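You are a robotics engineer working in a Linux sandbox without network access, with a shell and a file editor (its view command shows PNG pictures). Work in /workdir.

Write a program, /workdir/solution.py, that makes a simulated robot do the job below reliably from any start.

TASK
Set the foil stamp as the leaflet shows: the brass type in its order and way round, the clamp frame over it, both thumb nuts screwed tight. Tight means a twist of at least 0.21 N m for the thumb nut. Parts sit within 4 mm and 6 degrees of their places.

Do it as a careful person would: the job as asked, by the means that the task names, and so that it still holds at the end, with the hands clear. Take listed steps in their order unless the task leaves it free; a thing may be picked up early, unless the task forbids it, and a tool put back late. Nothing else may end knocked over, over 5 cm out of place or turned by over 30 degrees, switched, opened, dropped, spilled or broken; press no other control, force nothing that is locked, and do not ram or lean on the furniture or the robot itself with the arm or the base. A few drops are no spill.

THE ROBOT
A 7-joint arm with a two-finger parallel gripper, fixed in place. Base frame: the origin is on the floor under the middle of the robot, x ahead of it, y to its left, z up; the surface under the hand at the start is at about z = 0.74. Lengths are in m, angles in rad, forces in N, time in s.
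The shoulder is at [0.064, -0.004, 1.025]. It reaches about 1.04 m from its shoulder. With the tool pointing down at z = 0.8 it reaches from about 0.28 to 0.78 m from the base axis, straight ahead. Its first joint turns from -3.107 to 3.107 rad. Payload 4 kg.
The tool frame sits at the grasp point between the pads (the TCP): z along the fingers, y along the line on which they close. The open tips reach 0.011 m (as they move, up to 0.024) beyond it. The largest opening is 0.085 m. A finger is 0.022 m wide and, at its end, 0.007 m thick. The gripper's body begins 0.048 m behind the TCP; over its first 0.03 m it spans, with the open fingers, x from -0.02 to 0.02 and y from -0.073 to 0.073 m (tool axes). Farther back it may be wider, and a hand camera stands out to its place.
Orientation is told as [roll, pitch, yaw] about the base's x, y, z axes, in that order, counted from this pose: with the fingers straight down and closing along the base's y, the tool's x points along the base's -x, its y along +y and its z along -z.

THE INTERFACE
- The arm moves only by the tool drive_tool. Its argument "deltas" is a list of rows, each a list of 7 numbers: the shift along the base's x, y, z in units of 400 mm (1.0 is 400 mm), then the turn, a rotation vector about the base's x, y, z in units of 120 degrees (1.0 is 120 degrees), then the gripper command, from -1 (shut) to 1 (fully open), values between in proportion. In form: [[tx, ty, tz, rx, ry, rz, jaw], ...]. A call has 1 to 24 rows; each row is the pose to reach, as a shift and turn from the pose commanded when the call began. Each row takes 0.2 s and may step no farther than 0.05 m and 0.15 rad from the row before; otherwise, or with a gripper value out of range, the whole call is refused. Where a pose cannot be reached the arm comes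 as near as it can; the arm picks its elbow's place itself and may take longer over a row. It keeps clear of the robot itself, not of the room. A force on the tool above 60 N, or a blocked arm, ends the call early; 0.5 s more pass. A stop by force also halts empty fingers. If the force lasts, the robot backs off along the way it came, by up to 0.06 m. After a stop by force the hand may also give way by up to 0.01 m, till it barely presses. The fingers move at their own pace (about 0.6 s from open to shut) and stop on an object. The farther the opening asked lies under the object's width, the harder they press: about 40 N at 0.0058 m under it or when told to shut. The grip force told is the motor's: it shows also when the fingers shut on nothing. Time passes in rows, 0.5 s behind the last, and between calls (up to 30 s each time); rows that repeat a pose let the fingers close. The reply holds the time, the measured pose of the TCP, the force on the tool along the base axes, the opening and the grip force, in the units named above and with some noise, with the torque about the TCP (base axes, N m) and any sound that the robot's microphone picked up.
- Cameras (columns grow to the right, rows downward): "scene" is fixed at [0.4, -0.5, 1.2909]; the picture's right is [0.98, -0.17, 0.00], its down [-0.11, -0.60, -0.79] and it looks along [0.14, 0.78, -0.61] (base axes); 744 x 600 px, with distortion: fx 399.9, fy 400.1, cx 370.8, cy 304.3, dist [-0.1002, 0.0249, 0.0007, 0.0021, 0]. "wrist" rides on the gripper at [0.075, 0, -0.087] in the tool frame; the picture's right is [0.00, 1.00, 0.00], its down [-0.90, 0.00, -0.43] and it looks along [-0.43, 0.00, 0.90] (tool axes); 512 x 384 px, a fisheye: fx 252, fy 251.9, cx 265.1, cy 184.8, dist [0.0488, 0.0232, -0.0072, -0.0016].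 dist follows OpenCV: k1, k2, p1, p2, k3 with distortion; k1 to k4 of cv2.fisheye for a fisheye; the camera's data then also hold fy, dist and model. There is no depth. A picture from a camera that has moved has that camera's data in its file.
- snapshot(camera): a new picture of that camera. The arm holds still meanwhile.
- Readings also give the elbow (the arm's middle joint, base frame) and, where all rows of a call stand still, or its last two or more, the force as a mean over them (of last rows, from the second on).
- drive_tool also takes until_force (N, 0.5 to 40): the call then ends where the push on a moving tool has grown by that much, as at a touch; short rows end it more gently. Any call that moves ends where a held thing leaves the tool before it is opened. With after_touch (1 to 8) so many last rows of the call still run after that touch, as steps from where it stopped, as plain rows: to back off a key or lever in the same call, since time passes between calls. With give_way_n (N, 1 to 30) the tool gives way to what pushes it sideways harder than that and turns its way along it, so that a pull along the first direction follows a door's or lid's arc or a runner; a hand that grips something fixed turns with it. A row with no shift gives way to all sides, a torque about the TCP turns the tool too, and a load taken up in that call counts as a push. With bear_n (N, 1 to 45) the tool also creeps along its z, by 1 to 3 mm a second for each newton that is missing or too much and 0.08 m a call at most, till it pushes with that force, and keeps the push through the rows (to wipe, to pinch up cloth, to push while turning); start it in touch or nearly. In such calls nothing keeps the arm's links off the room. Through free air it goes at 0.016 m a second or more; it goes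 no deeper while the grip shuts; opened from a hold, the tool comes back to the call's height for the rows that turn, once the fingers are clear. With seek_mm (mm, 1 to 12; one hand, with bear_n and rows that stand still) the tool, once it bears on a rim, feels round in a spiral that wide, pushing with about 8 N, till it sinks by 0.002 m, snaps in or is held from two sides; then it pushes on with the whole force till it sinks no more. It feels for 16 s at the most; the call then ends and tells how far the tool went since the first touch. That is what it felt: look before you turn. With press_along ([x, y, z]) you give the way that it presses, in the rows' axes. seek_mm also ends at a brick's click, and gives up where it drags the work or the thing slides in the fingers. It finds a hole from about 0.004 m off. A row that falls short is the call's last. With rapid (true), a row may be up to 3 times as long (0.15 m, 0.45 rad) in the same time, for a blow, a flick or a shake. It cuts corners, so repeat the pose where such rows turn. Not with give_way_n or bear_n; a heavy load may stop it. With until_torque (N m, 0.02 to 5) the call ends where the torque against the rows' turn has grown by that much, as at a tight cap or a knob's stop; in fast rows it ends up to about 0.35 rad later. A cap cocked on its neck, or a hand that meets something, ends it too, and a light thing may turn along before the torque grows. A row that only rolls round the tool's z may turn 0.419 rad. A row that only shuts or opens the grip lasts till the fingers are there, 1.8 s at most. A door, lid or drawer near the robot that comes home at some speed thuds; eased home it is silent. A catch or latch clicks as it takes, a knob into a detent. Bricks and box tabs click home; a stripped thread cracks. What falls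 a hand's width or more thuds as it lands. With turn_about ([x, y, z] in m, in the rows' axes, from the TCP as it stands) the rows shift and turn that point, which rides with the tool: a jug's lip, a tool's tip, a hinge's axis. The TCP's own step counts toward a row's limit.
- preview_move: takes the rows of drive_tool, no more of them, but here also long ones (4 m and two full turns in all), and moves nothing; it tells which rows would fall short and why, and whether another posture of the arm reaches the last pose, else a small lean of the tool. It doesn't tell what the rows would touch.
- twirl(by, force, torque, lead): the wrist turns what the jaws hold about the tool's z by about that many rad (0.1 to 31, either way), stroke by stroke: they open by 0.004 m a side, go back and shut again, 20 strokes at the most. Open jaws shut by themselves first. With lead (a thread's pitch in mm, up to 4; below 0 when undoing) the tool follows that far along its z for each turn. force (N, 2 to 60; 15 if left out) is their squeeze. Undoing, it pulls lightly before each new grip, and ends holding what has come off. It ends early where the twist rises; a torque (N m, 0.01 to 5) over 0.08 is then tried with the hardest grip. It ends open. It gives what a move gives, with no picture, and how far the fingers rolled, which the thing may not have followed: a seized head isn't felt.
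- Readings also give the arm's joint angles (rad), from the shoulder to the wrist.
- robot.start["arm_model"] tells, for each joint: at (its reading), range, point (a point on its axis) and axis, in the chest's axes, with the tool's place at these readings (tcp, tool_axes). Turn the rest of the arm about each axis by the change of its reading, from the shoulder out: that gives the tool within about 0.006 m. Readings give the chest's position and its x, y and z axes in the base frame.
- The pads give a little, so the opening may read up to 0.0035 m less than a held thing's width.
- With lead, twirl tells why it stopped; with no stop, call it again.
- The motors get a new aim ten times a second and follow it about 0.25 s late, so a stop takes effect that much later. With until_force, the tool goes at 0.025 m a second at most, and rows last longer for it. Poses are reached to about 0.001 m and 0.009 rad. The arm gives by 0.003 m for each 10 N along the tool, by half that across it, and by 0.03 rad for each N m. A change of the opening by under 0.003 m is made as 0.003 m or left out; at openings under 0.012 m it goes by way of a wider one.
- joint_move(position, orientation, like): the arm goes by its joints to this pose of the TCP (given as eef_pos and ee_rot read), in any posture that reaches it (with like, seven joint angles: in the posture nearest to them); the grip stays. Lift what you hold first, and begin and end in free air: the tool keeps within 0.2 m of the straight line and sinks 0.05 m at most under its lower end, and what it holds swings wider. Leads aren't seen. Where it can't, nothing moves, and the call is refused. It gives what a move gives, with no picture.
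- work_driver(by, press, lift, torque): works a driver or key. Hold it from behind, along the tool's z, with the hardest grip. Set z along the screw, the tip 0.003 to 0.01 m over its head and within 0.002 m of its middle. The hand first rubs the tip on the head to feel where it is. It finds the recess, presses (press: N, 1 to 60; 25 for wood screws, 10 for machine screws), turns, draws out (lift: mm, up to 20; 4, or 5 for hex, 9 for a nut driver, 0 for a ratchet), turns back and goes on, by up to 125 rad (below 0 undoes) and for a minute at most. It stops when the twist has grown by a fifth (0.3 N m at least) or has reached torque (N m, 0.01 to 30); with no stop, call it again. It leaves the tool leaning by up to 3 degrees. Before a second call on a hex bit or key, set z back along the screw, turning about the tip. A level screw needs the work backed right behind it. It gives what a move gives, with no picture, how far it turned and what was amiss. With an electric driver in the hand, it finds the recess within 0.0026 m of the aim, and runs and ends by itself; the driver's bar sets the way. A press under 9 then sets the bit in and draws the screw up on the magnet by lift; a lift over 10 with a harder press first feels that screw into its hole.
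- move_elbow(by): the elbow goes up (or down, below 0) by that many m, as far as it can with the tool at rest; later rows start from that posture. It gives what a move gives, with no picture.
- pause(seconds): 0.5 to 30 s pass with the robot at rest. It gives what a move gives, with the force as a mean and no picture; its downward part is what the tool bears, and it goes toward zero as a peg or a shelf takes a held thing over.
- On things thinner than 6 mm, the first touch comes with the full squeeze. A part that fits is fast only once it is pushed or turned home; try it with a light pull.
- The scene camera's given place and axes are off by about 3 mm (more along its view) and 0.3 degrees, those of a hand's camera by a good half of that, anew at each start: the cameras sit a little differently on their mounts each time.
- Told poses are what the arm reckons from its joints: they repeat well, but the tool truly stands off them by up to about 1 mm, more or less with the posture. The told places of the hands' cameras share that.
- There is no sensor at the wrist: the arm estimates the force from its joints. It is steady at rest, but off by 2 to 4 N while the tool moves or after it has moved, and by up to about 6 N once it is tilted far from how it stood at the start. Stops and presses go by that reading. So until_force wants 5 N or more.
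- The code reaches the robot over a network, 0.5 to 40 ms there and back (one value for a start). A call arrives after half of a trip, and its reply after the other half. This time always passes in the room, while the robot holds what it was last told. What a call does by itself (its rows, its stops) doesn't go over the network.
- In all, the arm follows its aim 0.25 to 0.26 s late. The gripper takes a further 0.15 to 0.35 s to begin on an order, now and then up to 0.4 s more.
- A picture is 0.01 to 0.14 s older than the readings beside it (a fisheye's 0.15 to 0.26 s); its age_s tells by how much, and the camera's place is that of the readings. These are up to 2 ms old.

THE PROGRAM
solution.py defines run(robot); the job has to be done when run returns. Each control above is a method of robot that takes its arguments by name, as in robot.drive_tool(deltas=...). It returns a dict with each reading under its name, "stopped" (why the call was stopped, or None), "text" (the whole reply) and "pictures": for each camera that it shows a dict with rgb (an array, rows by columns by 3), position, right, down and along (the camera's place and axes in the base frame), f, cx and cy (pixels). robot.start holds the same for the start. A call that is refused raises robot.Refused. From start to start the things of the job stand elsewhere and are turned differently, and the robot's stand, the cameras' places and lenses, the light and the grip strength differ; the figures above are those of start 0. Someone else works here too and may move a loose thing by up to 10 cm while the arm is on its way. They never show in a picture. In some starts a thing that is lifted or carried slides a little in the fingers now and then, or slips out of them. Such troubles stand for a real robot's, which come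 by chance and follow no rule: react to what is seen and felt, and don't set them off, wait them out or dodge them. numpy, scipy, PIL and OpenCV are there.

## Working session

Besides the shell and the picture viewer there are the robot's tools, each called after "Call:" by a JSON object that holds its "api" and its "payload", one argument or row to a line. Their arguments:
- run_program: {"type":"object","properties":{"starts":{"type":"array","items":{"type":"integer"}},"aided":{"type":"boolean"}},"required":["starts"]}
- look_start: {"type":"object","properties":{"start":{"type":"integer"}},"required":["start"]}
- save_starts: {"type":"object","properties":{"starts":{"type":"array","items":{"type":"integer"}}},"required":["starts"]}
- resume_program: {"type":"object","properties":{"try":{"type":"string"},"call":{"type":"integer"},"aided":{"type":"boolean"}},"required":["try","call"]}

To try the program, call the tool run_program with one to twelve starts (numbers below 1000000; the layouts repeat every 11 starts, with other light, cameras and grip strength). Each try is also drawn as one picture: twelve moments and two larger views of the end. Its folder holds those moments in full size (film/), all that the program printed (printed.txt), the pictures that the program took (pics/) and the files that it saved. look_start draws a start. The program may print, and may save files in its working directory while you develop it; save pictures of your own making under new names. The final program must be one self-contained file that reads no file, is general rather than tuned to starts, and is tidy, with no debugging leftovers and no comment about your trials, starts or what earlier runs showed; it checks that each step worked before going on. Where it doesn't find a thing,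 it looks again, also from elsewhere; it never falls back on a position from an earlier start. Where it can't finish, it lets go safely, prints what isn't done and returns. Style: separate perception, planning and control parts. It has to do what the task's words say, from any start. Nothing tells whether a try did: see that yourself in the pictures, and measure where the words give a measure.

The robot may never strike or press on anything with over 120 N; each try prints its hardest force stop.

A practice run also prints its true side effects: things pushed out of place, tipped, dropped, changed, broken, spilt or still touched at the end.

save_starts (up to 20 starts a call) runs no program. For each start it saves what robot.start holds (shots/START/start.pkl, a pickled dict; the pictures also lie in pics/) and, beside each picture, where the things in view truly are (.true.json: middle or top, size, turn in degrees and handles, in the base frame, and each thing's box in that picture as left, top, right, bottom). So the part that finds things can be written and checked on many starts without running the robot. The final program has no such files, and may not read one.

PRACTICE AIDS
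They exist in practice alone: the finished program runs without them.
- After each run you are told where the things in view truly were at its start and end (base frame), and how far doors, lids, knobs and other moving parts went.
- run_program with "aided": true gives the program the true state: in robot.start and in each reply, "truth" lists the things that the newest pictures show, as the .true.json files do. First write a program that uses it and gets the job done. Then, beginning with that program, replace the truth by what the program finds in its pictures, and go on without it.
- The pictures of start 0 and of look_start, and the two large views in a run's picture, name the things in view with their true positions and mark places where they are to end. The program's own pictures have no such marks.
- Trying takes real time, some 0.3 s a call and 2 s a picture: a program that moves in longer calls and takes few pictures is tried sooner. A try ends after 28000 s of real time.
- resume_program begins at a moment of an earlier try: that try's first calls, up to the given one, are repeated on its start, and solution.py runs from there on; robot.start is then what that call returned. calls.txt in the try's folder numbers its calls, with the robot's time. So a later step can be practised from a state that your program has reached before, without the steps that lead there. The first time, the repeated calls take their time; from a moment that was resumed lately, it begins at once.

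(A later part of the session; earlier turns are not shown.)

```bash
cd /workdir && cat src/30_camera.py
```

```text
# ======================================================================================================
# Perception
# ======================================================================================================

class HandCamera:
    """Where the hand's camera sits: as the robot tells it, and the correction found by calibration."""

    def __init__(self):
        self.correction = Pose()
        self.mounts = []

    def picture(self, data, tool, opening):
        u, _, vt = np.linalg.svd(np.array([data["right"], data["down"], data["along"]], float).T)
        told = Pose(data["position"], u @ vt)
        self.mounts.append(tool.inverse() @ told)
        first = self.mounts[0]
        mount = first.stepped(np.median([first.step_to(other) for other in self.mounts], axis=0))
        return Picture(data, told, told @ mount.inverse(), opening, self)

    @property
    def mount(self):
        return self.mounts[0] @ self.correction


class Picture:
    """One fisheye picture, with the places of camera and tool at which it was taken."""

    def __init__(self, data, told, tool, opening, camera):
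        self.told, self.tool, self.opening, self.camera = told, tool, opening, camera
        self.focal = np.array([data["f"], data.get("fy", data["f"])])
        self.centre = np.array([data["cx"], data["cy"]])
        self.dist = np.array(data["dist"], float)
        self.rgb = np.asarray(data["rgb"], np.float32)
        self.grey = self.rgb @ np.float32([0.45, 0.45, 0.1])
        # Logarithms of the colours, balanced so that the brightest quarter of the picture is grey.
        self.logs = np.log(cv2.GaussianBlur(self.rgb, (0, 0), 0.9) + 6)
        bright = np.median(self.logs[self.grey >= np.percentile(self.grey, 75)], axis=0)
        self.logs -= bright - bright.mean()

    @property
    def pose(self):
        return self.told @ self.camera.correction

    @property
    def eye(self):
        return self.pose.p

    def project(self, points):
        local = self.pose.local(points)
        radius = norm(local[..., :2]) + 1e-12
        angle = np.arctan2(radius, local[..., 2])
        bent = angle * np.polyval(np.r_[self.dist[3::-1], 1], np.minimum(angle, 1.5) ** 2)
        return local[..., :2] * (bent / radius)[..., None] * self.focal + self.centre

    def sees(self, points, grow=0.002):
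        """Whether each point is in the picture and not behind the fingers."""
        pixels = self.project(points)
        size = np.array(self.rgb.shape[1::-1])
        seen = ((pixels > 3) & (pixels < size - 4)).all(axis=1) & (norm(pixels - self.centre) < 0.535 * size[0])
        seen[seen] = ~hidden(self.tool.local(points[seen]), self.tool.local(self.eye),
                             finger_boxes(self.opening), grow)
        return seen

    def sample(self, image, points):
        """Values of an image of this picture at a two-dimensional array of points."""
        return cv2.remap(image, self.project(points).astype(np.float32), None, cv2.INTER_LINEAR)


def plane_grid(pose, half_x, half_y, spacing):
    """Points on the x-y plane of a pose; columns run along its x, rows along its y."""
    xs, ys = (np.arange(-round(half / spacing), round(half / spacing) + 1) * spacing for half in (half_x, half_y))
    return pose(np.stack([*np.meshgrid(xs, ys), np.zeros((len(ys), len(xs)))], axis=-1))


# ---- Fitting a shape's edges to pictures -------------------------------------------------------------

@dataclass
class EdgeMatch:
    """Edge points found in a picture: pixels moved per metre of shift, and pixels to the seen edge."""
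    points: np.ndarray
    slopes: np.ndarray
    offsets: np.ndarray
    weights: np.ndarray
    expected: int


def match_edges(picture, shape, pose, reach, cover=()):
    """Look across each visible edge, up to `reach` pixels, for the step in colour."""
    eye = pose.local(picture.eye)
    facing = unit(eye - shape.points)[:, 2] > 0.2
    points = pose(shape.points)
    visible = np.where(shape.is_marking, facing, ~hidden(shape.points, eye, shape.boxes)) & picture.sees(points, 0.0007)
    for other in cover:
        visible &= ~hidden(other.pose.local(points), other.pose.local(picture.eye), other.shape.boxes, 0.001)
    points, marking = points[visible], shape.is_marking[visible]
    if not len(points):
        return EdgeMatch(points, points, np.zeros(0), np.zeros(0), 0)
    pixels = picture.project(points)
    motion = np.stack([(picture.project(points + 1e-5 * axis) - pixels) / 1e-5 for axis in (X, Y, Z)], axis=2)
    along = unit(np.einsum("nij,nj->ni", motion, shape.tangents[visible] @ pose.R.T))
    across = np.c_[along[:, 1], -along[:, 0]]

    steps = np.arange(-reach - 2, reach + 2.01, 0.25)
    lines = pixels[:, None] + steps[None, :, None] * across[:, None]
    profile = np.mean([cv2.remap(picture.rgb, (lines + side * along[:, None]).astype(np.float32), None, cv2.INTER_CUBIC)
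                       for side in (-0.8, 0, 0.8)], axis=0)
    change = 4 * ndimage.gaussian_filter1d(profile, 2.5, axis=1, order=1)
    strength = np.where(marking[:, None], change.sum(axis=2) / np.sqrt(3), norm(change))
    inner = strength[:, 1:-1]
    peaks = (inner >= strength[:, :-2]) & (inner > strength[:, 2:]) & (np.abs(steps[1:-1]) <= reach)
    merit = peaks * np.sqrt(np.maximum(inner, 0)) * np.exp(-0.5 * (steps[1:-1] / (0.8 * reach)) ** 2)
    rows, best = np.arange(len(points)), merit.argmax(axis=1) + 1
    before, peak, after = (strength[rows, best + i] for i in (-1, 0, 1))
    offsets = steps[best] + 0.125 * (before - after) / np.minimum(before - 2 * peak + after, -1e-6)
    found = (merit.max(axis=1) > 0) & (peak > 2.5)
    weights = np.clip(peak / 9, 0, 1) * np.where(marking, 2.0, 1.0)
    return EdgeMatch(points[found], np.einsum("ni,nij->nj", across, motion)[found], offsets[found], weights[found],
                     len(points))


def pose_jacobian(match, pose):
    slopes = match.slopes @ pose.R
    return np.c_[slopes, np.cross(pose.local(match.points), slopes)]


def robust_step(jacobian, offsets, weights, scale, stiffness, pull):
    """The step that best explains the offsets, outliers aside, against springs that draw it towards `pull`."""
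    step = np.zeros(jacobian.shape[1])
    for width in (4 * scale, 2 * scale, scale, scale, scale):
        weighted = jacobian.T * (weights / (1 + ((offsets - jacobian @ step) / width) ** 2))
        step = np.linalg.solve(weighted @ jacobian + np.diag(stiffness), weighted @ offsets + stiffness * pull)
    return step


FREE = (0.01, 0.01, 0.01, 0.5, 0.5, 0.5)
LEVEL = (0.01, 0.01, 0.01, 1e-5, 1e-5, 0.5)
ON_PLANE = (0.01, 0.01, 1e-6, 1e-5, 1e-5, 0.5)


def refine(shape, pose, pictures, reaches=(4, 3, 2, 1.5), slack=FREE, cover=()):
    """Fit a pose to the pictures. `slack` is how freely it moves along and about each of its own axes."""
    start = pose
    for reach in reaches:
        matches = [match_edges(picture, shape, pose, reach, cover) for picture in pictures]
        pose = pose.stepped(robust_step(
            np.vstack([pose_jacobian(match, pose) for match in matches]),
            np.concatenate([match.offsets for match in matches]), np.concatenate([match.weights for match in matches]),
            max(0.4, reach / 5), 1 / np.square(slack), pose.step_to(start)))
    return pose


def edge_support(shape, pose, pictures, cover=(), blur=0.9):
    """The share of the visible edge points that lie on an edge in the pictures, give or take `blur` pixels."""
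    matches = [match_edges(picture, shape, pose, 2.2 * blur, cover) for picture in pictures]
    on_edge = sum((np.minimum(m.weights, 1) * np.exp(-0.5 * (m.offsets / blur) ** 2)).sum() for m in matches)
    return on_edge / max(sum(match.expected for match in matches), 30)


def calibrate(camera, things, pictures, reaches):
    """Fit the camera's correction together with the places of level things. The first one's height is known."""
    slack = np.r_[[0.003] * 3, [0.002] * 3, ON_PLANE, np.tile(LEVEL, len(things) - 1)]
    for reach in reaches:
        blocks, matches = [], []
        for picture, (i, thing) in itertools.product(pictures, enumerate(things)):
            match = match_edges(picture, thing.shape, thing.pose, reach)
            block = np.zeros((len(match.points), len(slack)))
            block[:, :6] = -pose_jacobian(match, picture.pose)
            block[:, 6 * i + 6:6 * i + 12] = pose_jacobian(match, thing.pose)
            blocks.append(block)
            matches.append(match)
        step = robust_step(np.vstack(blocks), np.concatenate([match.offsets for match in matches]),
                           0.1 * np.concatenate([match.weights for match in matches]), max(0.5, reach / 5),
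                           1 / slack ** 2, np.r_[camera.correction.step_to(Pose()), np.zeros(6 * len(things))])
        camera.correction = camera.correction.stepped(step[:6])
        for i, thing in enumerate(things):
            thing.pose = thing.pose.stepped(step[6 * i + 6:6 * i + 12]).levelled()
```

```bash
cd /workdir && cat src/40_finding.py | head -420
```

```text
# ---- Finding things in a top view of the table -------------------------------------------------------

WORK_AREA = ((0.24, -0.68), (0.92, 0.68))


class TopView:
    """The pictures laid onto a level plane over the table, each point taken mostly from the steepest view."""

    def __init__(self, pictures, z, spacing=0.002):
        eyes = np.array([picture.eye for picture in pictures])
        reach = 1.6 * (eyes[:, 2].max() - z)
        low, high = np.clip([eyes[:, :2].min(axis=0) - reach, eyes[:, :2].max(axis=0) + reach], *WORK_AREA)
        self.points, self.spacing = plane_grid(Pose((*(low + high) / 2, z)), *(high - low) / 2, spacing), spacing
        total, weights = np.zeros(self.points.shape), np.zeros(self.points.shape[:2])
        self.steepness = np.zeros_like(weights)
        for picture in pictures:
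            steep = unit(picture.eye - self.points)[..., 2]
            seen = steep > 0.5
            seen[seen] = picture.sees(self.points[seen], 0.005)
            weight = steep[seen] ** 40
            total[seen] += picture.sample(picture.logs, self.points)[seen] * weight[:, None]
            weights[seen] += weight
            self.steepness = np.maximum(self.steepness, seen * steep)
        self.seen = weights > 0
        nearest = ndimage.distance_transform_edt(~self.seen, return_distances=False, return_indices=True)
        self.logs = (total / np.maximum(weights, 1e-30)[..., None])[tuple(nearest)]

    def at(self, image, points):
        index = np.round((np.asarray(points) - self.points[0, 0])[..., 1::-1] / self.spacing).astype(int)
        return image[tuple(np.clip(index, 0, np.array(image.shape[:2]) - 1).T)]

    def peaks(self, image, least, apart):
        """The local maxima of an image as points, the highest first."""
        found = (image == ndimage.maximum_filter(image, 7)) & (image > least)
        result = []
        for point in self.points[found][np.argsort(-image[found])]:
            if all(norm(point - other) > apart for other in result):
                result.append(point)
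        return result


def outline_matches(view, shape, z, count):
    """Level poses at which the shape's outline meets edges that run its way. The shape looks alike turned half round."""
    gradient = sum(way * ndimage.gaussian_filter(view.logs, (0.7, 0.7, 0), order)
                   for way, order in ((1, (0, 1, 0)), (1j, (1, 0, 0))))
    edges = (gradient ** 2).sum(axis=2)
    edges = edges / (np.abs(edges) + 0.06 ** 2) * ndimage.binary_erosion(view.seen, iterations=2)
    size = [fft.next_fast_len(side + 20) for side in edges.shape]
    spectrum = fft.fft2(ndimage.gaussian_filter(edges, 0.8).astype(np.complex64), size)
    best, best_yaw = np.zeros(edges.shape), np.zeros(edges.shape)
    for yaw in np.arange(0, np.pi, 2 * view.spacing / np.abs(shape.points).max()):
        pose, template = flat_pose((0, 0, 0), yaw), np.zeros(size, np.complex64)
        index = np.round(pose(shape.points)[:, 1::-1] / view.spacing).astype(int)
        template[tuple(index.T)] = -(pose(shape.tangents) @ (1, 1j, 0)) ** 2
        score = fft.ifft2(spectrum * fft.fft2(template).conj()).real[:len(best), :best.shape[1]]
        best_yaw[score > best], best = yaw, np.maximum(best, score)
    return [flat_pose((*p[:2], z), view.at(best_yaw, p)) for p in view.peaks(best, 0, 0.008)[:count]]


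def colour_at(pictures, points):
    """Logarithms of the colour at points, from each picture that sees them."""
    return np.vstack([np.zeros((0, 3))] + [one.sample(one.logs, points[None])[0, one.sees(points)] for one in pictures])


def find_mat(pictures):
    poses = [refine(MAT, pose, pictures, (10, 6, 3), ON_PLANE)
             for pose in outline_matches(TopView(pictures, MAT_Z, 0.005), MAT, MAT_Z, 3)]
    support, pose = best_of((edge_support(MAT, pose, pictures, blur=3), pose) for pose in poses)
    if support < 0.4:
        return None
    return Thing("mat", MAT, pose if pose.R[:, 1] @ pose.p > 0 else pose.stepped(HALF_TURN), True)


def stripe_redness(pose, pictures):
    """How much redder the middle of the holder's -y side is than its top."""
    stripe, top = (colour_at(pictures, pose(line((-0.04, y, z), (0.04, y, z), 0.004)[0])) @ (1, -1, 0)
                   for y, z in ((-HOLDER_SIZE[1] / 2 - 0.0005, 0.006), (-0.022, HOLDER_SIZE[2])))
    return np.percentile(stripe, 85) - np.median(top) if len(stripe) and len(top) else 0.0


def find_holder(pictures):
    found = []
    for pose in outline_matches(TopView(pictures, MAT_Z + HOLDER_SIZE[2], 0.003), HOLDER, MAT_Z, 8):
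        pose = refine(HOLDER, pose, pictures, (5, 3, 2), ON_PLANE)
        redness, pose = best_of((stripe_redness(one, pictures), one) for one in (pose, pose.stepped(HALF_TURN)))
        found.append((edge_support(HOLDER, pose, pictures, blur=1.5) * (redness > 0.12), pose))
    support, pose = best_of(found)
    return Thing("holder", HOLDER, pose, True) if support > 0.3 else None


def frame_darkness(pose, pictures):
    """How much darker the frame's ends are than what lies beside them."""
    xs = np.r_[np.arange(0.088, 0.112, 0.004), -np.arange(0.088, 0.112, 0.004)]
    on, beside = (colour_at(pictures, pose([(x, s * y, FRAME_SIZE[2]) for x in xs for s in (-1, 1)])) for y in (0.014, 0.042))
    return np.median(beside) - np.median(on) if len(on) and len(beside) else 0.0


def find_frame(pictures):
    z = MAT_Z + 0.006
    poses = [refine(FRAME, pose, pictures, (5, 3, 2), LEVEL)
             for pose in outline_matches(TopView(pictures, z + FRAME_SIZE[2], 0.003), FRAME, z, 8)]
    support, pose = best_of((edge_support(FRAME, pose, pictures, blur=1.5) * (frame_darkness(pose, pictures) > 0.15), pose)
                            for pose in poses)
    return Thing("frame", FRAME, pose, True) if support > 0.3 else None


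# ---- The small parts ---------------------------------------------------------------------------------

def is_brass(logs):
    return logs[..., 1] - logs[..., 2] > 0.17


def brass_spots(view):
    """The middles of patches of brass that are about as large as a type."""
    brass = is_brass(view.logs) & view.seen
    labels, _ = ndimage.label(brass)
    brass &= (np.bincount(labels.ravel()) * view.spacing ** 2 < 0.005)[labels]
    brass = ndimage.binary_closing(brass, iterations=round(0.008 / view.spacing))
    return view.peaks(ndimage.gaussian_filter(brass * 1.0, 0.008 / view.spacing), 0.5, 0.022)


def hole_contrast(logs, spacing):
    """How much darker each spot of a top view is than an even, grey ring round it."""
    grey = ndimage.gaussian_filter(logs.mean(axis=2), 0.0012 / spacing)
    ring = np.array([np.roll(grey, np.round(heading(TAU * i / 10)[:2] * 0.008 / spacing).astype(int), (0, 1))
                     for i in range(10)])
    colourless = ndimage.uniform_filter(is_brass(logs) * 1.0, round(0.014 / spacing)) < 0.3
    return (ring.min(axis=0) - grey - 0.5 * np.ptp(ring, axis=0)) * colourless


def nut_spots(pictures):
    """Where dark holes show in the pictures, each with its contrast, the clearest first."""
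    holes = []
    for picture in pictures:
        view = TopView([picture], MAT_Z + NUT_HEIGHT - 0.004)
        contrast = hole_contrast(view.logs, view.spacing) * (view.steepness > 0.68)
        holes += [(view.at(contrast, spot), spot) for spot in view.peaks(contrast, 0.1, 0.022)]
    return sorted(holes, key=lambda hole: -hole[0])


def best_views(pictures, point, count=3):
    """The pictures that show the surroundings of a point best."""
    ring = point + np.array([heading(TAU * i / 8) * 0.013 for i in range(8)])
    clear = [picture for picture in pictures if picture.sees(ring, 0).all() and unit(picture.eye - point)[2] > 0.55]
    return sorted(clear, key=lambda picture: norm(picture.eye - point) / unit(picture.eye - point)[2])[:count]


@cache
def letter_template(letter):
    face = plane_grid(Pose(), TYPE_WIDTH[letter] / 2 - 0.001, BODY_LENGTH / 2, 0.001)
    return glyph_covers(letter, face.reshape(-1, 3)[:, :2]).reshape(face.shape[:2]).astype(np.float32)


def read_letter(pictures, spot, letters):
    """Guesses at the letter that faces upward near a spot, the best first: score, letter and the type's pose."""
    guesses = dict.fromkeys(letters, (-1.0, None, None))
    for lift, yaw in itertools.product((0, 0.004, 0.008, 0.016, 0.022), np.radians(np.arange(0, 360, 10))):
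        grid = plane_grid(flat_pose((*spot[:2], TABLE_Z + lift + TYPE_HEIGHT), yaw), 0.027, 0.027, 0.001)
        images = [picture.sample(picture.grey, grid) for picture in pictures]
        for letter in letters:
            template = letter_template(letter)
            score = sum(cv2.matchTemplate(image, template, cv2.TM_CCOEFF_NORMED) for image in images) / len(images)
            _, peak, _, (column, row) = cv2.minMaxLoc(score)
            if peak > guesses[letter][0]:
                face = grid[row + len(template) // 2, column + template.shape[1] // 2]
                guesses[letter] = peak, letter, flat_pose(face - Z * TYPE_HEIGHT, yaw)
    return sorted(guesses.values(), key=lambda guess: -guess[0])


def letter_match(letter, pose, pictures):
    """The correlation between a letter and what the pictures show on the face of a type at this pose."""
    template = letter_template(letter)
    grid = plane_grid(pose @ Pose(Z * TYPE_HEIGHT), template.shape[1] // 2 * 0.001, len(template) // 2 * 0.001, 0.001)
    scores = []
    for picture in pictures:
        seen = picture.sees(grid.reshape(-1, 3), 0)
        if seen.mean() > 0.6 and unit(pose.local(picture.eye))[2] > 0.3:
            scores.append(np.corrcoef(picture.sample(picture.grey, grid).ravel()[seen], template.ravel()[seen])[0, 1])
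    return float(np.mean(scores)) if scores else 0.0


def resting(shape, rotation, spot, z):
    """The pose in which a shape with this rotation lies on a level surface with its middle over a spot."""
    return Pose(np.r_[spot[:2] - (rotation @ shape.centre)[:2], z - (shape.hull @ rotation[2]).min()], rotation)


def silhouette_overlap(shape, pose, picture, brass):
    """Intersection over union of a shape's silhouette and a mask of the picture."""
    drawn = np.zeros(brass.shape, np.uint8)
    for one in shape.boxes:
        corners = picture.project(pose(list(itertools.product(*one.T))))
        cv2.fillConvexPoly(drawn, cv2.convexHull(np.round(8 * corners).astype(np.int32)), 1, shift=3)
    return np.count_nonzero(drawn & brass) / max(np.count_nonzero(drawn | brass), 1)


@dataclass
class Ground:
    """The height of the surface at a spot, and whether nothing is near that a part could lean on."""
    z: float
    even: bool


def leaning(pose, height, angles):
    """The pose itself, and tipped to all sides about the point at this height on its axis."""
    leans = [Z * 0] + [heading(TAU * i / 8) * angle for angle in angles for i in range(8)]
    return [pose @ Pose(Z * height, turn(lean)) @ Pose(-Z * height) for lean in leans]


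def stood_level(shape, pose, pictures, ground):
    """The pose made exact if the thing stands flat on the table or the mat."""
    z = ground.z if ground.even else min((TABLE_Z, MAT_Z), key=lambda level: abs(level - pose.p[2]))
    if not ground.even and (pose.tilt > (0.2 if shape is NUT else 0.13) or abs(pose.p[2] - z) > 0.004):
        return pose
    return refine(shape, flat_pose((*pose.p[:2], z), pose.yaw), pictures, (3, 2, 1.5), ON_PLANE)


def fit_blank(pictures, spot, letters, ground):
    """Fit a type whose letter does not show, by its silhouette."""
    masks = []
    for picture in pictures:
        labels, _ = ndimage.label(is_brass(picture.logs))
        columns, rows = picture.project(plane_grid(Pose(spot), 0.006, 0.006, 0.002)).astype(int).reshape(-1, 2).T
        near = labels[rows.clip(0, len(labels) - 1), columns.clip(0, labels.shape[1] - 1)]
        masks.append((labels == max(np.bincount(near, near > 0).argmax(), 1)).astype(np.uint8))

    def overlap(shape, pose):
        return np.mean([silhouette_overlap(shape, pose, *pair) for pair in zip(pictures, masks)])

    middling = BLANKS[sorted(letters, key=TYPE_WIDTH.get)[len(letters) // 2]]
    rests = [turn(Z * yaw) @ turn(lie) for yaw in np.radians(np.arange(0, 360, 12)) for lie in LIES]
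    rests.sort(key=lambda rest: -overlap(middling, resting(middling, rest, spot, ground.z)))

    def fit(shape, start):
        pose = refine(shape, start, pictures, (6, 4, 3, 2, 2))
        return overlap(shape, pose) * edge_support(shape, pose, pictures), (shape, pose)

    _, (_, rough) = best_of(fit(middling, resting(middling, rest, spot, ground.z)) for rest in rests[:12])
    quality, (shape, pose) = best_of(fit(BLANKS[letter], rough) for letter in letters)
    return Thing("brass", shape, pose, quality > 0.4 and pose.tilt > 0.5)


def fit_type(pictures, spot, letters, ground):
    """Fit a type near a spot: by its letter if that faces upward, else by its silhouette."""
    fits = []
    for _, letter, guess in read_letter(pictures, spot, letters)[:2]:
        for start in leaning(guess, TYPE_HEIGHT, [] if ground.even else [0.3]):
            pose = refine(TYPES[letter], start, pictures, (4, 3, 2, 2))
            quality = letter_match(letter, pose, pictures) + edge_support(TYPES[letter], pose, pictures)
            fits.append((quality, (letter, pose)))
    _, (letter, pose) = best_of(fits)
    if letter_match(letter, pose, pictures) < 0.78:
        return fit_blank(pictures, spot, letters, ground)
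    return Thing(letter, TYPES[letter], stood_level(TYPES[letter], pose, pictures, ground), True)


def fit_nut(pictures, spot, ground):
    """Fit a nut, level or leaning, round the dark hole near a spot."""
    def holes():
        for z in TABLE_Z + NUT_HEIGHT + np.arange(0, 0.036, 0.004):
            grid = plane_grid(Pose((*spot[:2], z)), 0.022, 0.022, 0.001)
            contrast = sum(hole_contrast(picture.sample(picture.logs, grid), 0.001) for picture in pictures)[8:-8, 8:-8]
            yield contrast.max(), grid[8:-8, 8:-8].reshape(-1, 3)[contrast.argmax()]

    _, hole = best_of(holes())
    poses = [refine(NUT, start, pictures, (4, 3, 2, 2), FREE if start.tilt else LEVEL)
             for start in leaning(Pose(hole - Z * NUT_HEIGHT), NUT_HEIGHT, [] if ground.even else [0.35, 0.7])]
    quality, pose = best_of((edge_support(NUT, pose, pictures) - 0.05 * (pose.tilt > 0.01), pose) for pose in poses)
    return Thing("nut", NUT, stood_level(NUT, pose, pictures, ground), quality > 0.48)


class HeldPart:
    """A part between the pads, and the tool's pose in its axes.

    One picture tells the distance of a part only roughly. So the height at which it was gripped is taken from
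    the touch, and changed only when a picture differs clearly from the one before.
    """

    def __init__(self, thing, hold, width):
        self.thing, self.hold, self.width = thing, hold, width
        self.seen = None

    def fit(self, picture):
        """The part in the tool's axes. Between the pads it can only slide, and swing about the closing line."""
        shape, last = self.thing.shape, self.seen or self.hold.inverse()
        closing = np.abs(self.hold.R[:, 1]) > 0.9
        slack = np.r_[np.where(closing, 0.0003, 0.002), np.where(closing, 0.05, 0.004)]

        def attempt(slide, sag, swing):
            start = picture.tool @ Pose((slide, 0, 0.018 + sag), turn(Y * swing)) @ Pose(-0.018 * Z) @ last
            pose = refine(shape, start, [picture], (5, 3, 2, 1.5), slack)
            return edge_support(shape, pose, [picture]), pose

        support, pose = attempt(0, 0, 0)
        if support < 0.55:
            slides = itertools.product((-0.006, -0.003, 0, 0.003, 0.006), (0, 0.005), (-0.3, -0.1, 0.1, 0.3))
            support, pose = best_of([(support + 0.05, pose)] + [attempt(*slide) for slide in slides])
        return picture.tool.inverse() @ pose if support > 0.35 else None

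    def update(self, picture):
        """Follow the part in a picture. Returns it as it is now, or None if it does not show."""
        shape, now = self.thing.shape, self.fit(picture)
        if now is None:
            return None
        self.seen = self.seen or now
        moved = self.seen.step_to(now)
        if norm(now(shape.centre) - self.seen(shape.centre)) > 0.0013 or norm(moved[3:]) > 0.15 / (1 + 120 * shape.size[0]):
            self.hold, self.seen = self.hold @ self.seen @ now.inverse(), now
        pose = refine(shape, picture.tool @ self.hold.inverse(), [picture], (3, 2, 1.5), (0.01, 0.01, 1e-6, 1e-5, 1e-5, 0.01))
        self.hold = pose.inverse() @ picture.tool
        return Thing(self.thing.name, shape, pose)


# ---- What is known of the table ----------------------------------------------------------------------

class Scene:
    """The mat and the holder, the parts that lie about, and the parts fitted, by their poses on the holder."""

    def __init__(self):
        self.mat, self.holder = Thing("mat", MAT, Pose()), Thing("holder", HOLDER, Pose())
        self.loose, self.fitted, self.frame_rests = [], [], []

    @property
    def fitted_things(self):
        return [Thing(part.name, part.shape, self.holder.pose @ part.pose) for part in self.fitted]

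    @property
    def things(self):
        return [self.mat, self.holder] + self.frame_rests + self.frames + self.small_parts + self.fitted_things

    @property
    def unset_letters(self):
        return [letter for letter in WORD if not self.has(letter)]

    def has(self, name):
        return any(part.name == name for part in self.fitted)

    def nut_on(self, stud):
        return next((part for part in self.fitted if part.name == "nut" and part.pose.p[0] * stud > 0), None)

    def beyond_mat(self, point):
        """How far a point lies outside the mat's outline, below zero on the mat."""
        return (np.abs(self.mat.pose.local(point)[..., :2]) - np.array(MAT_SIZE[:2]) / 2).max(axis=-1)

    def ground(self, point):
        beyond = self.beyond_mat(point)
        near = any(thing.covers(point, 0.026) for thing in [self.holder] + self.frame_rests + self.frames)
        return Ground(MAT_Z if beyond < 0 else TABLE_Z, not near and not -0.006 < beyond < 0.028)

    @property
    def frames(self):
        return [thing for thing in self.loose if thing.name == "frame"]

    @property
    def small_parts(self):
        """The loose types and nuts, without the spots in which repeated looks showed none."""
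        return [thing for thing in self.loose if thing.name != "frame" and (thing.sure or thing.looks < 3)]

    def likeliest(self, name):
        """The loose part that is most likely the one with this name."""
        known = [thing for thing in self.loose if thing.name == name and (thing.sure or thing.looks < 3)]
        if known or name not in WORD:
            return min(known, key=lambda thing: (not thing.sure, thing.looks), default=None)
        unread = [thing for thing in self.small_parts if thing.name == "brass" or thing.name in WORD and not thing.sure]
        return min(unread, key=lambda thing: (thing.name != "brass", not thing.sure, thing.looks), default=None)

    def in_the_way(self):
        """A loose part that lies on the holder."""
        return next((thing for thing in self.small_parts if self.holder.covers(thing.centre, 0.002)), None)

    def neighbours(self, thing):
        near = [other for other in self.small_parts if other is not thing and thing.covers(other.centre, 0.06)]
        return sorted(near, key=lambda other: norm(other.centre - thing.centre))

    # ---- Reading pictures ----------------------------------------------------------------------------

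    def find_fixtures(self, pictures):
        mat, holder = find_mat(pictures), find_holder(pictures)
        if mat is None or holder is None:
            return False
        self.mat.pose, self.holder.pose = mat.pose, holder.pose
        self.find_frame(pictures)
        return True

    def find_frame(self, pictures):
        self.loose = [thing for thing in self.loose if thing.name != "frame"]
        frame = None if self.has("frame") else find_frame(pictures)
        if frame is not None:
            self.loose.append(frame)

    def calibrate(self, camera, pictures):
        calibrate(camera, [self.holder] + self.frames, pictures, (12, 8, 5, 3, 2, 2))
        self.holder.sure = edge_support(HOLDER, self.holder.pose, pictures, self.fitted_things + self.frames) > 0.4
        for frame in self.frames:
            frame.sure = edge_support(FRAME, frame.pose, pictures) > 0.4
            if frame.sure and not self.frame_rests:
                self.frame_rests = [Thing("rest", REST, frame.pose @ Pose(X * x)) for x in (-REST_X, REST_X)]

    def is_taken(self, spot, radius, skip=None):
        """Whether a type or nut other than the one to skip is known near a spot."""
        return any(thing is not skip and thing.name != "frame" and norm((thing.centre - spot)[:2]) < radius
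                   for thing in self.loose + self.fitted_things)

    def could_be_new(self, kind, spot):
        """Whether a spot lies in the work area and is not explained by something already known."""
        if self.beyond_mat(spot) > 0.24 or self.mat.pose.local(spot)[1] > MAT_SIZE[1] / 2 + 0.02:
            return False
        holed = [thing for thing in self.things if thing.name in ("frame", "holder") and kind == "nut"]
        if any(norm(np.abs(thing.pose.local(spot)[:2]) - (STUD_X, 0)) < 0.012 for thing in holed):
            return False
        return not self.is_taken(spot, 0.021) and (kind == "nut" or bool(self.unset_letters))

    def update(self, pictures):
        """Forget the small parts that the pictures show to be gone, and note those that are new."""
        view = TopView(pictures, MAT_Z + TYPE_HEIGHT / 2)
        spots = [("brass", spot) for spot in brass_spots(view)]
        spots += [("nut", spot) for contrast, spot in nut_spots(pictures)
                  if contrast > 0.45 or not self.holder.covers(spot, 0.015)]
        in_sight = ndimage.minimum_filter(view.steepness, 15, mode="constant") > 0.78
        self.loose = [thing for thing in self.loose if thing.name == "frame" or not view.at(in_sight, thing.centre)
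                      or any((kind == "nut") == (thing.name == "nut") and norm((spot - thing.centre)[:2]) < 0.016
```

```bash
cd /workdir && sed -n 420,530p src/40_finding.py; cat src/50_planning.py
```

```text
                      or any((kind == "nut") == (thing.name == "nut") and norm((spot - thing.centre)[:2]) < 0.016
                             for kind, spot in spots)]
        for kind, spot in spots:
            views = best_views(pictures, spot, 1)
            if views and self.could_be_new(kind, spot):
                self.loose.append(self.first_guess(kind, spot, views))

    def first_guess(self, kind, spot, pictures):
        standing = Pose((*spot[:2], self.ground(spot).z))
        if kind == "nut":
            return Thing("nut", NUT, standing)
        score, letter, pose = read_letter(pictures, spot, self.unset_letters)[0]
        if score < 0.65:
            return Thing("brass", BLANKS["heart"], standing)
        return Thing(letter, TYPES[letter], Pose(standing.p + (pose.p - spot) * (0.5, 0.5, 0), pose.R))

    def inspect(self, target, pictures):
        """Fit a loose part, and the small parts round it, to close pictures of it."""
        if target.name == "frame":
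            frame = find_frame(pictures)
            if frame is not None:
                target.pose = refine(FRAME, frame.pose, pictures, (5, 3, 2, 1.5))
                target.sure = edge_support(FRAME, target.pose, pictures) > 0.4
            return
        self.update(pictures)
        for thing in [thing for thing in self.small_parts if norm((thing.centre - target.centre)[:2]) < 0.065]:
            views = best_views(pictures, thing.centre, 4)
            if len(views) < 2:
                continue
            if thing.name == "nut":
                fit = fit_nut(views, thing.centre, self.ground(thing.centre))
            else:
                fit = fit_type(views, thing.centre, self.unset_letters or WORD, self.ground(thing.centre))
            thing.name, thing.sure = fit.name, fit.sure
            if fit.sure:
                thing.shape, thing.pose = fit.shape, fit.pose
                if self.is_taken(fit.centre, 0.012, thing):
                    self.loose.remove(thing)

    def confirm(self, thing, picture):
        """Check and refine the pose of a loose part with a picture from just above it."""
        slack = ON_PLANE if thing.pose.tilt < 0.01 else (0.0005, 0.0005, 0.0005, 0.01, 0.01, 0.01)
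        pose = refine(thing.shape, thing.pose, [picture], (4, 3, 2, 1.5), slack)
        thing.sure = edge_support(thing.shape, pose, [picture]) > 0.35
        if thing.sure and thing.name in WORD:
            thing.sure = letter_match(thing.name, pose, [picture]) > 0.6
        if thing.sure:
            thing.pose = pose
        return thing.sure

    def track_holder(self, pictures, held=()):
        """Follow small movements of the holder. Tells whether it is still there."""
        cover = list(held) + self.frames + self.small_parts + self.fitted_things
        pose = refine(HOLDER, self.holder.pose, pictures, (5, 3, 2, 1.5), ON_PLANE, cover)
        self.holder.sure = edge_support(HOLDER, pose, pictures, cover) > 0.35
        step = self.holder.pose.step_to(pose)
        if held:
            # A held part hides most of the few edges that tell the holder's place along the row.
            step[0] = np.clip(step[0], -0.0004, 0.0004)
        if self.holder.sure:
            self.holder.pose = self.holder.pose.stepped(step)
        return self.holder.sure

    def add_fitted(self, thing, place):
        self.loose.remove(thing)
        self.fitted.append(Thing(thing.name, thing.shape, place))

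    def take_back(self, parts):
        """Count parts as loose again."""
        self.fitted = [part for part in self.fitted if part not in parts]
        self.loose += [Thing(part.name, part.shape, self.holder.pose @ part.pose) for part in parts]

    def measure_fitted(self, name, pictures):
        """Whether a type or the frame sits in its place. If not, it and all fitted after it count as loose."""
        index = [part.name for part in self.fitted].index(name)
        part, others = self.fitted[index], self.fitted_things
        expected = others.pop(index).pose
        pose = refine(part.shape, expected, pictures, (4, 3, 2, 1.5), FREE if len(pictures) > 1 else ON_PLANE, others)
        if name == "frame":
            seen, step = edge_support(FRAME, pose, pictures, others) > 0.35, expected.step_to(pose)
        else:
            seen, step = letter_match(name, pose, pictures) > 0.7, (self.holder.pose @ type_place(name)).step_to(pose)
        if seen and norm(step[:3]) < (0.0032 if name == WORD[-1] else 0.0025) and norm(step[3:]) < 0.08:
            part.pose = flat_pose((*self.holder.pose.local(pose.p)[:2], part.pose.p[2]), part.pose.yaw)
            return True
        self.take_back(self.fitted[index:])
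        return False

    def measure_nut(self, stud, pictures):
        """Whether the nut on a stud is down on the frame. If it is not on the stud at all, it counts as loose."""
        nut = self.nut_on(stud)
        poses = [refine(NUT, self.holder.pose @ Pose((stud, 0, z)), pictures, (4, 3, 2, 1.5), LEVEL)
                 for z in np.arange(NUT_SEAT, STUD_TOP, 0.003)]
        support, pose = best_of((edge_support(NUT, pose, pictures), pose) for pose in poses)
        x, y, z = self.holder.pose.local(pose.p)
        if support < 0.35 or np.hypot(x - stud, y) > 0.003 or z > NUT_START + 0.002:
            self.take_back([nut])
            return False
        nut.pose = Pose((stud, 0, max(z, NUT_SEAT)))
        return z < NUT_SEAT + 0.0015


# ======================================================================================================
# Planning
# ======================================================================================================

TRAVEL_Z = 0.83
HOVER = 0.038


def tool_rotation(yaw, pitch=0.0, lean=(0, 0, 0)):
    return turn(lean) @ turn(Z * yaw) @ turn(Y * pitch) @ TOOL_DOWN


# Rounds of tool poses from which the camera sees the whole work area.
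SURVEYS = [[Pose((x, y, z), tool_rotation(quarters * np.pi / 2, pitch)) for y, quarters in stops]
           for x, z, pitch, stops in ((0.52, 0.98, 0.2, ((0.36, -1), (0.12, -1), (0.12, 1), (-0.12, 1), (-0.36, 1))),
                                      (0.58, 0.98, 0.0, ((0.30, 2), (0.10, 2), (-0.10, 2), (-0.30, 2))),
                                      (0.42, 0.95, 0.3, ((0.30, 1), (0.0, 1), (0.0, -1), (-0.30, -1))))]


class Kinematics:
    """The arm with its elbow straight above the line from shoulder to wrist."""

    def __init__(self, start):
        model, chest = start["arm_model"], np.array(start["chest position"])
        points = np.array(model["point"]) + chest
        self.shoulder = np.r_[points[0, :2], points[1, 2]]
        self.upper, self.fore = norm(points[3] - points[1]), norm(points[5] - points[3])
        self.hand = norm(model["tcp"] + chest - points[5])

    def posture(self, tool):
        along = tool.R[:, 2]
        wrist = tool.p - self.hand * along - self.shoulder
        azimuth = np.arctan2(wrist[1], wrist[0])
        elbow = np.arccos(np.clip((wrist @ wrist - self.upper ** 2 - self.fore ** 2) / (2 * self.upper * self.fore), -1, 1))
        lift = angle_between(wrist, Z) - np.arctan2(self.fore * np.sin(elbow), self.upper + self.fore * np.cos(elbow))
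        elbow_axis = heading(azimuth + np.pi / 2)
        forearm = turn(elbow_axis * (lift + elbow)) @ Z
        wrist_axis = unit(np.cross(forearm, along))
        return np.array([azimuth, lift, 0, elbow, angle_about(-forearm, elbow_axis, wrist_axis),
                         angle_between(forearm, along), angle_about(-along, -wrist_axis, tool.R[:, 1])])

    def ease(self, tool):
        """How far the joints stay from their limits and from stretched postures; below zero is out of reach."""
        _, _, _, elbow, twist, bend, roll = self.posture(tool)
        return min(elbow - 0.3, 2.47 - elbow, 2.2 - abs(twist), bend - 0.1, 1.92 - bend, 2.7 - abs(roll))

    def outward(self, point):
        return unit((point - self.shoulder) * (1, 1, 0))

    def home(self, point):
        """An easy pose high above the table, on the way to a point."""
        outward = self.outward(point)
        return Pose((*(self.shoulder + 0.5 * outward)[:2], 0.9), tool_rotation(np.arctan2(outward[1], outward[0]) + np.pi))

    def swing(self, start, joints, end, stride):
        """Poses from one to another in a straight line, turning the way round that the last joint can go."""
        ends = []
        for tool, angles in ((start, joints), (end, self.posture(end))):
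            level = Pose(tool.p, tool.R @ TOOL_DOWN)
            roll = angles[6] + np.pi + self.posture(tool)[0]
            ends.append(np.r_[tool.p, turn_onto(Z, level.R[:, 2]), roll + wrap(level.yaw - roll)])
        change = ends[1] - ends[0]
        rows = int(max(norm(change[:3]) / stride, (norm(change[3:6]) + abs(change[6])) / 0.125)) + 1
        return [Pose(v[:3], turn(v[3:6]) @ turn(Z * v[6]) @ TOOL_DOWN) for v in np.linspace(*ends, rows + 1)[1:]]


def straight(start, end, stride):
    """Poses from one to another in a straight line with the shortest turn."""
    step = start.step_to(end)
    rows = int(max(norm(step[:3]) / stride, norm(step[3:]) / 0.125)) + 1
    return [start.stepped(step * (i + 1) / rows) for i in range(rows)]


def viewpoint(mount, target, distance, yaw, pitch=0.0, lean=(0, 0, 0)):
    """The tool pose from which the camera looks straight at a point."""
    rotation = tool_rotation(yaw, pitch, lean)
    return Pose(target - rotation @ mount(Z * distance), rotation)


@dataclass
class Grasp:
    """The tool's pose in the axes of the thing it holds, the width between the pads, and the opening before."""
    hold: Pose
    width: float
    opening: float

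    def taken(self, thing, miss):
        """The thing once the fingers have closed, `miss` off the aim. They centre it between them."""
        hold = self.hold @ Pose(miss * (1, 0, 1))
        if thing.shape is NUT:
            hold = flat_pose(Z * 0, angle_about(Z, hold.R[:, 1], Y)) @ hold
        return HeldPart(thing, hold, self.width)


def make_grasp(tip, closing, lean, width, play=0.012):
    """A grasp with the finger tips at `tip`, coming down the thing's z or leaning about the closing line."""
    along = turn(closing * lean) @ -Z
    hold = Pose(tip - along * tip_reach(width), np.c_[np.cross(closing, along), closing, along])
    return Grasp(hold, width, width + play)


@cache
def hand_points(opening):
    return np.vstack([box_edge_points(one, 0.007) for one in hand_boxes(opening)])


def hand_gap(tool, opening, thing):
    """The distance between the hand and a thing."""
    boxes, points = hand_boxes(opening), thing.pose.local(tool(hand_points(opening)))
    points = points[(np.abs(points - thing.shape.centre) < thing.shape.size / 2 + 0.02).all(axis=1)]
    hull = tool.local(thing.pose(thing.shape.hull))
    return min(box_distance(points, thing.shape.boxes).min(initial=0.02),
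               box_distance(hull[norm(hull) < 0.17], boxes).min(initial=0.02))


@cache
def direct_grasps(name):
    """The grasps with which a part can go straight to its place."""
    if name == "frame":
        return [make_grasp(np.array([x, 0, z]), side * Y, 0, FRAME_SIZE[1], play)
                for side in (1, -1) for x, z, play in ((0, 0, 0.012), (0, 0.002, 0.011), (0.025, 0.002, 0.008),
                                                       (-0.025, 0.002, 0.008))]
    if name == "nut":
        return [make_grasp(Z * 0.003, heading(TAU * i / 12), 0, 2 * NUT_RADIUS) for i in range(12)]
    if name not in WORD:
        return []
    # The pads stay behind the side of the type that meets its neighbour.
    tip = np.array([min(0, TYPE_WIDTH[name] / 2 - FINGER_HALF_WIDTH - 0.0015), 0, 0.0085])
    return [make_grasp(tip, side * Y, 0, BODY_LENGTH, play) for side in (1, -1) for play in (0.012, 0.008)]


@cache
def all_grasps(shape):
    """Grasps of a type or nut from every side that leave the rest of it clear, each with how deep it takes hold."""
    if shape is NUT:
        closings, raises = [(heading(TAU * i / 12), 2 * NUT_RADIUS) for i in range(12)], [0]
        leans = np.arange(-54, 55, 9)
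    else:
        closings = [(side * axis, width) for side in (1, -1) for axis, width in ((Y, BODY_LENGTH), (X, shape.size[0]))]
        leans, raises = np.arange(-180, 180, 9), [0.002, 0.004, 0.006]
    thing, grasps = Thing("", shape, Pose()), []
    for (closing, width), lean, depth in itertools.product(closings, np.radians(leans), (0.005, 0.002, -0.001)):
        for raised in raises:
            grasp = make_grasp(shape.centre + (turn(closing * lean) @ -Z) * depth + Z * raised, closing, lean, width)
            if all(hand_gap(back_off(grasp.hold, back), width + 0.004, thing) > 0.0012 for back in (0, 0.01, 0.02)):
                grasps.append((depth, grasp))
                break
    return grasps


def back_off(tool, distance):
    return tool.shifted(-distance * tool.R[:, 2])


def lean_of(tool):
    return angle_between(tool.R[:, 2], -Z)


class Planner:
    """Chooses viewpoints, grasps and resting places that the arm reaches without touching anything else."""

    def __init__(self, kinematics, camera, scene):
        self.kinematics, self.camera, self.scene = kinematics, camera, scene

    def ease(self, tool):
        """The arm's ease at a pose and on the way to it."""
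        hover = back_off(tool, HOVER)
        return min(self.kinematics.ease(pose.shifted(Z * lift)) for pose in (tool, hover)
                   for lift in (0, max(0, TRAVEL_Z - pose.p[2])))

    def clearance(self, tool, opening, skip=None):
        """The hand's distance from the table, the leaflet that leans behind the mat, and all things but one."""
        points = tool(hand_points(opening))
        x, y, z = self.scene.mat.pose.local(points).T
        leaflet = np.maximum((MAT_SIZE[1] / 2 + 0.008 - y) * 0.82 + (z + MAT_SIZE[2]) * 0.57, np.abs(x) - 0.29)
        near = [thing for thing in self.scene.things
                if thing is not skip and norm(thing.centre - tool.p) < 0.15 + norm(thing.shape.size) / 2]
        return min([points[:, 2].min() - TABLE_Z, leaflet.min()] + [hand_gap(tool, opening, thing) for thing in near])

    def view(self, point, roll, distance=0.15):
        """A pose for a close picture of a point, with the hand rolled so far from the outward direction."""
        outward = self.kinematics.outward(point)
        for far, lean in itertools.product((distance, distance + 0.04), (0, 0.12, -0.12, 0.24, 0.36, 0.48)):
            tool = viewpoint(self.camera.mount, point, far, np.arctan2(outward[1], outward[0]) + roll,
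                             lean=lean * np.cross(outward, Z))
            if self.ease(tool) > 0.08 and self.clearance(tool, MAX_OPENING) > 0.012:
                return tool
        return None

    def views(self, point, distance, skew, joints):
        """Poses for close pictures of a point from three sides, the nearest first."""
        rolls = np.array([0.5, 1.0, 1.5]) * np.pi + skew
        tools = [self.view(point, roll, distance) for roll in (rolls if joints[6] < 0 else rolls[::-1])]
        return [tool for tool in tools if tool is not None]

    def holder_views(self):
        """Poses that show the holder from all sides, to calibrate the camera."""
        holder = self.scene.holder.pose
        outward = self.kinematics.outward(holder.p)
        stations = ((-1, 0, 0, 0.06), (-1, 0.3, -0.05, -0.04), (2, 0, -0.04, 0), (1, 0.3, -0.05, 0.04), (1, 0, 0, -0.06),
                    (0.4, -0.4, -0.04, 0))
        around = flat_pose(holder.p + Z * 0.01, np.arctan2(*(holder.R[1::-1, 1] * np.sign(holder.R[:, 1] @ outward))))
        tools = [viewpoint(self.camera.mount, around((x, y, 0)), 0.16, around.yaw + quarters * np.pi / 2, pitch)
                 for quarters, pitch, x, y in stations]
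        return [tool for tool in tools if self.ease(tool) > 0.05]

    def row_views(self):
        """Poses that show the row of types from both ends."""
        holder = self.scene.holder.pose
        return [viewpoint(self.camera.mount, holder((x, 0, 0.02)), 0.17, holder.yaw + (x < 0) * np.pi) for x in (-0.01, 0.01)]

    def entry(self, letter):
        """Where on the holder a type is lowered in, clear of its neighbour."""
        edge = min([POCKET_LENGTH / 2] + [part.pose.p[0] - TYPE_WIDTH[part.name] / 2 for part in self.scene.fitted])
        if letter == WORD[-1]:
            return Pose(((edge - POCKET_LENGTH / 2) / 2, 0, POCKET_FLOOR))
        return Pose((min(edge - TYPE_WIDTH[letter] / 2, type_place(letter).p[0]) - 0.0015, 0, POCKET_FLOOR))

    def can_place(self, tool, held):
        return self.ease(tool) > 0 and self.clearance(tool, held.width) > 0.0008

    def frame_place(self, frame):
        """The frame's place, the way round that takes the least turning."""
        return flat_pose((0, 0, HOLDER_SIZE[2]), 0 if frame.pose.R[:, 0] @ self.scene.holder.pose.R[:, 0] > 0 else np.pi)

    def nut_place(self, stud, held):
        """Where a nut meets the thread, with the camera over the row."""
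        return flat_pose((stud, 0, NUT_START), 0 if held.hold.R[0, 0] * stud < 0 else np.pi)

    def nut_grip(self, stud, height, tool=None):
        """The tool's pose for turning a nut that is at this height on its stud, rolled like `tool` if given."""
        yaw = self.scene.holder.pose.yaw if tool is None else Pose(R=tool.R @ TOOL_DOWN).yaw
        return Pose(self.scene.holder.pose((stud, 0, height + 0.003 + tip_reach(2 * NUT_RADIUS))), tool_rotation(yaw))

    def spare_place(self, held, near):
        """Where to put down a held part: upright on the mat if possible, else where it came from."""
        grasp = Grasp(held.hold, held.width, held.width + 0.008)
        rest = None if held.thing.name == "frame" else self.rest_for(held.thing.shape, grasp, Z * 0, near)
        return rest or held.thing.pose

    def merit(self, grasp, pose, skip):
        """How safely the hand can be at a grasp of a thing at this pose; zero if it cannot."""
        tool = pose @ grasp.hold
        ease = self.ease(tool) if lean_of(tool) < 0.96 else 0
        if ease <= 0:
            return 0
        clear = min(self.clearance(tool, grasp.opening, skip), self.clearance(back_off(tool, 0.02), grasp.opening, skip))
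        if clear < 0.0018:
            return 0
        return min(clear / 0.005, 1) + min(ease / 0.4, 1) + 30 * (grasp.opening - grasp.width)

    def direct_grasp(self, thing):
        merit, grasp = best_of((self.merit(grasp, thing.pose, thing), grasp) for grasp in direct_grasps(thing.name))
        return grasp if merit > 0 else None

    def free_spots(self, near, skip):
        """Places on the mat with room round them and within easy reach, the best first."""
        spots = plane_grid(self.scene.mat.pose, MAT_SIZE[0] / 2 - 0.04, MAT_SIZE[1] / 2 - 0.04, 0.02).reshape(-1, 3)
        room = np.min([box_distance(thing.pose.local(spots + Z * 0.006), thing.shape.boxes)
                       for thing in self.scene.things[1:] if thing is not skip], axis=0)
        reach = norm((spots - self.kinematics.shoulder)[:, :2])
        cost = 8 * np.maximum(0.06 - room, 0) + 3 * np.maximum(reach - 0.56, 0) + 0.4 * norm(spots - near)
        return [spots[i] for i in np.argsort(cost) if room[i] > 0.034]

    def rest_for(self, shape, grasp, lie, near, skip=None):
        """Where a thing held with this grasp can be set down in this way of lying."""
        if lean_of(Pose(R=turn(lie) @ grasp.hold.R)) > 0.9:
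            return None
        for spot in self.free_spots(near, skip)[:12:3]:
            inward = -self.kinematics.outward(spot)
            rests = [resting(shape, turn(Z * TAU * i / 12) @ turn(lie), spot, MAT_Z) for i in range(12)]
            # A type left lying is easiest to stand up next if its face does not look away from the robot.
            merit, rest = best_of((self.merit(grasp, rest, skip), rest) for rest in rests if rest.R[:, 2] @ inward > -0.1)
            if merit > 0:
                return rest
        return None

    def restaging(self, thing):
        """A grasp and a free place that leave a part upright or, failing that, on its side."""
        if thing.name == "frame":
            return None
        picks = []
        for depth, grasp in all_grasps(thing.shape):
            merit = self.merit(grasp, thing.pose, thing)
            if merit > 0:
                picks.append((merit + 150 * depth - lean_of(thing.pose @ grasp.hold) ** 2, grasp))
        for lie in [Z * 0] if thing.shape is NUT else [Z * 0, Y * np.pi / 2, -Y * np.pi / 2]:
            picks.sort(key=lambda pick: lean_of(Pose(R=turn(lie) @ pick[1].hold.R)) ** 2 - pick[0])
            for _, grasp in picks:
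                rest = self.rest_for(thing.shape, grasp, lie, thing.centre, thing)
                if rest is not None:
                    return grasp, rest
        return None
```

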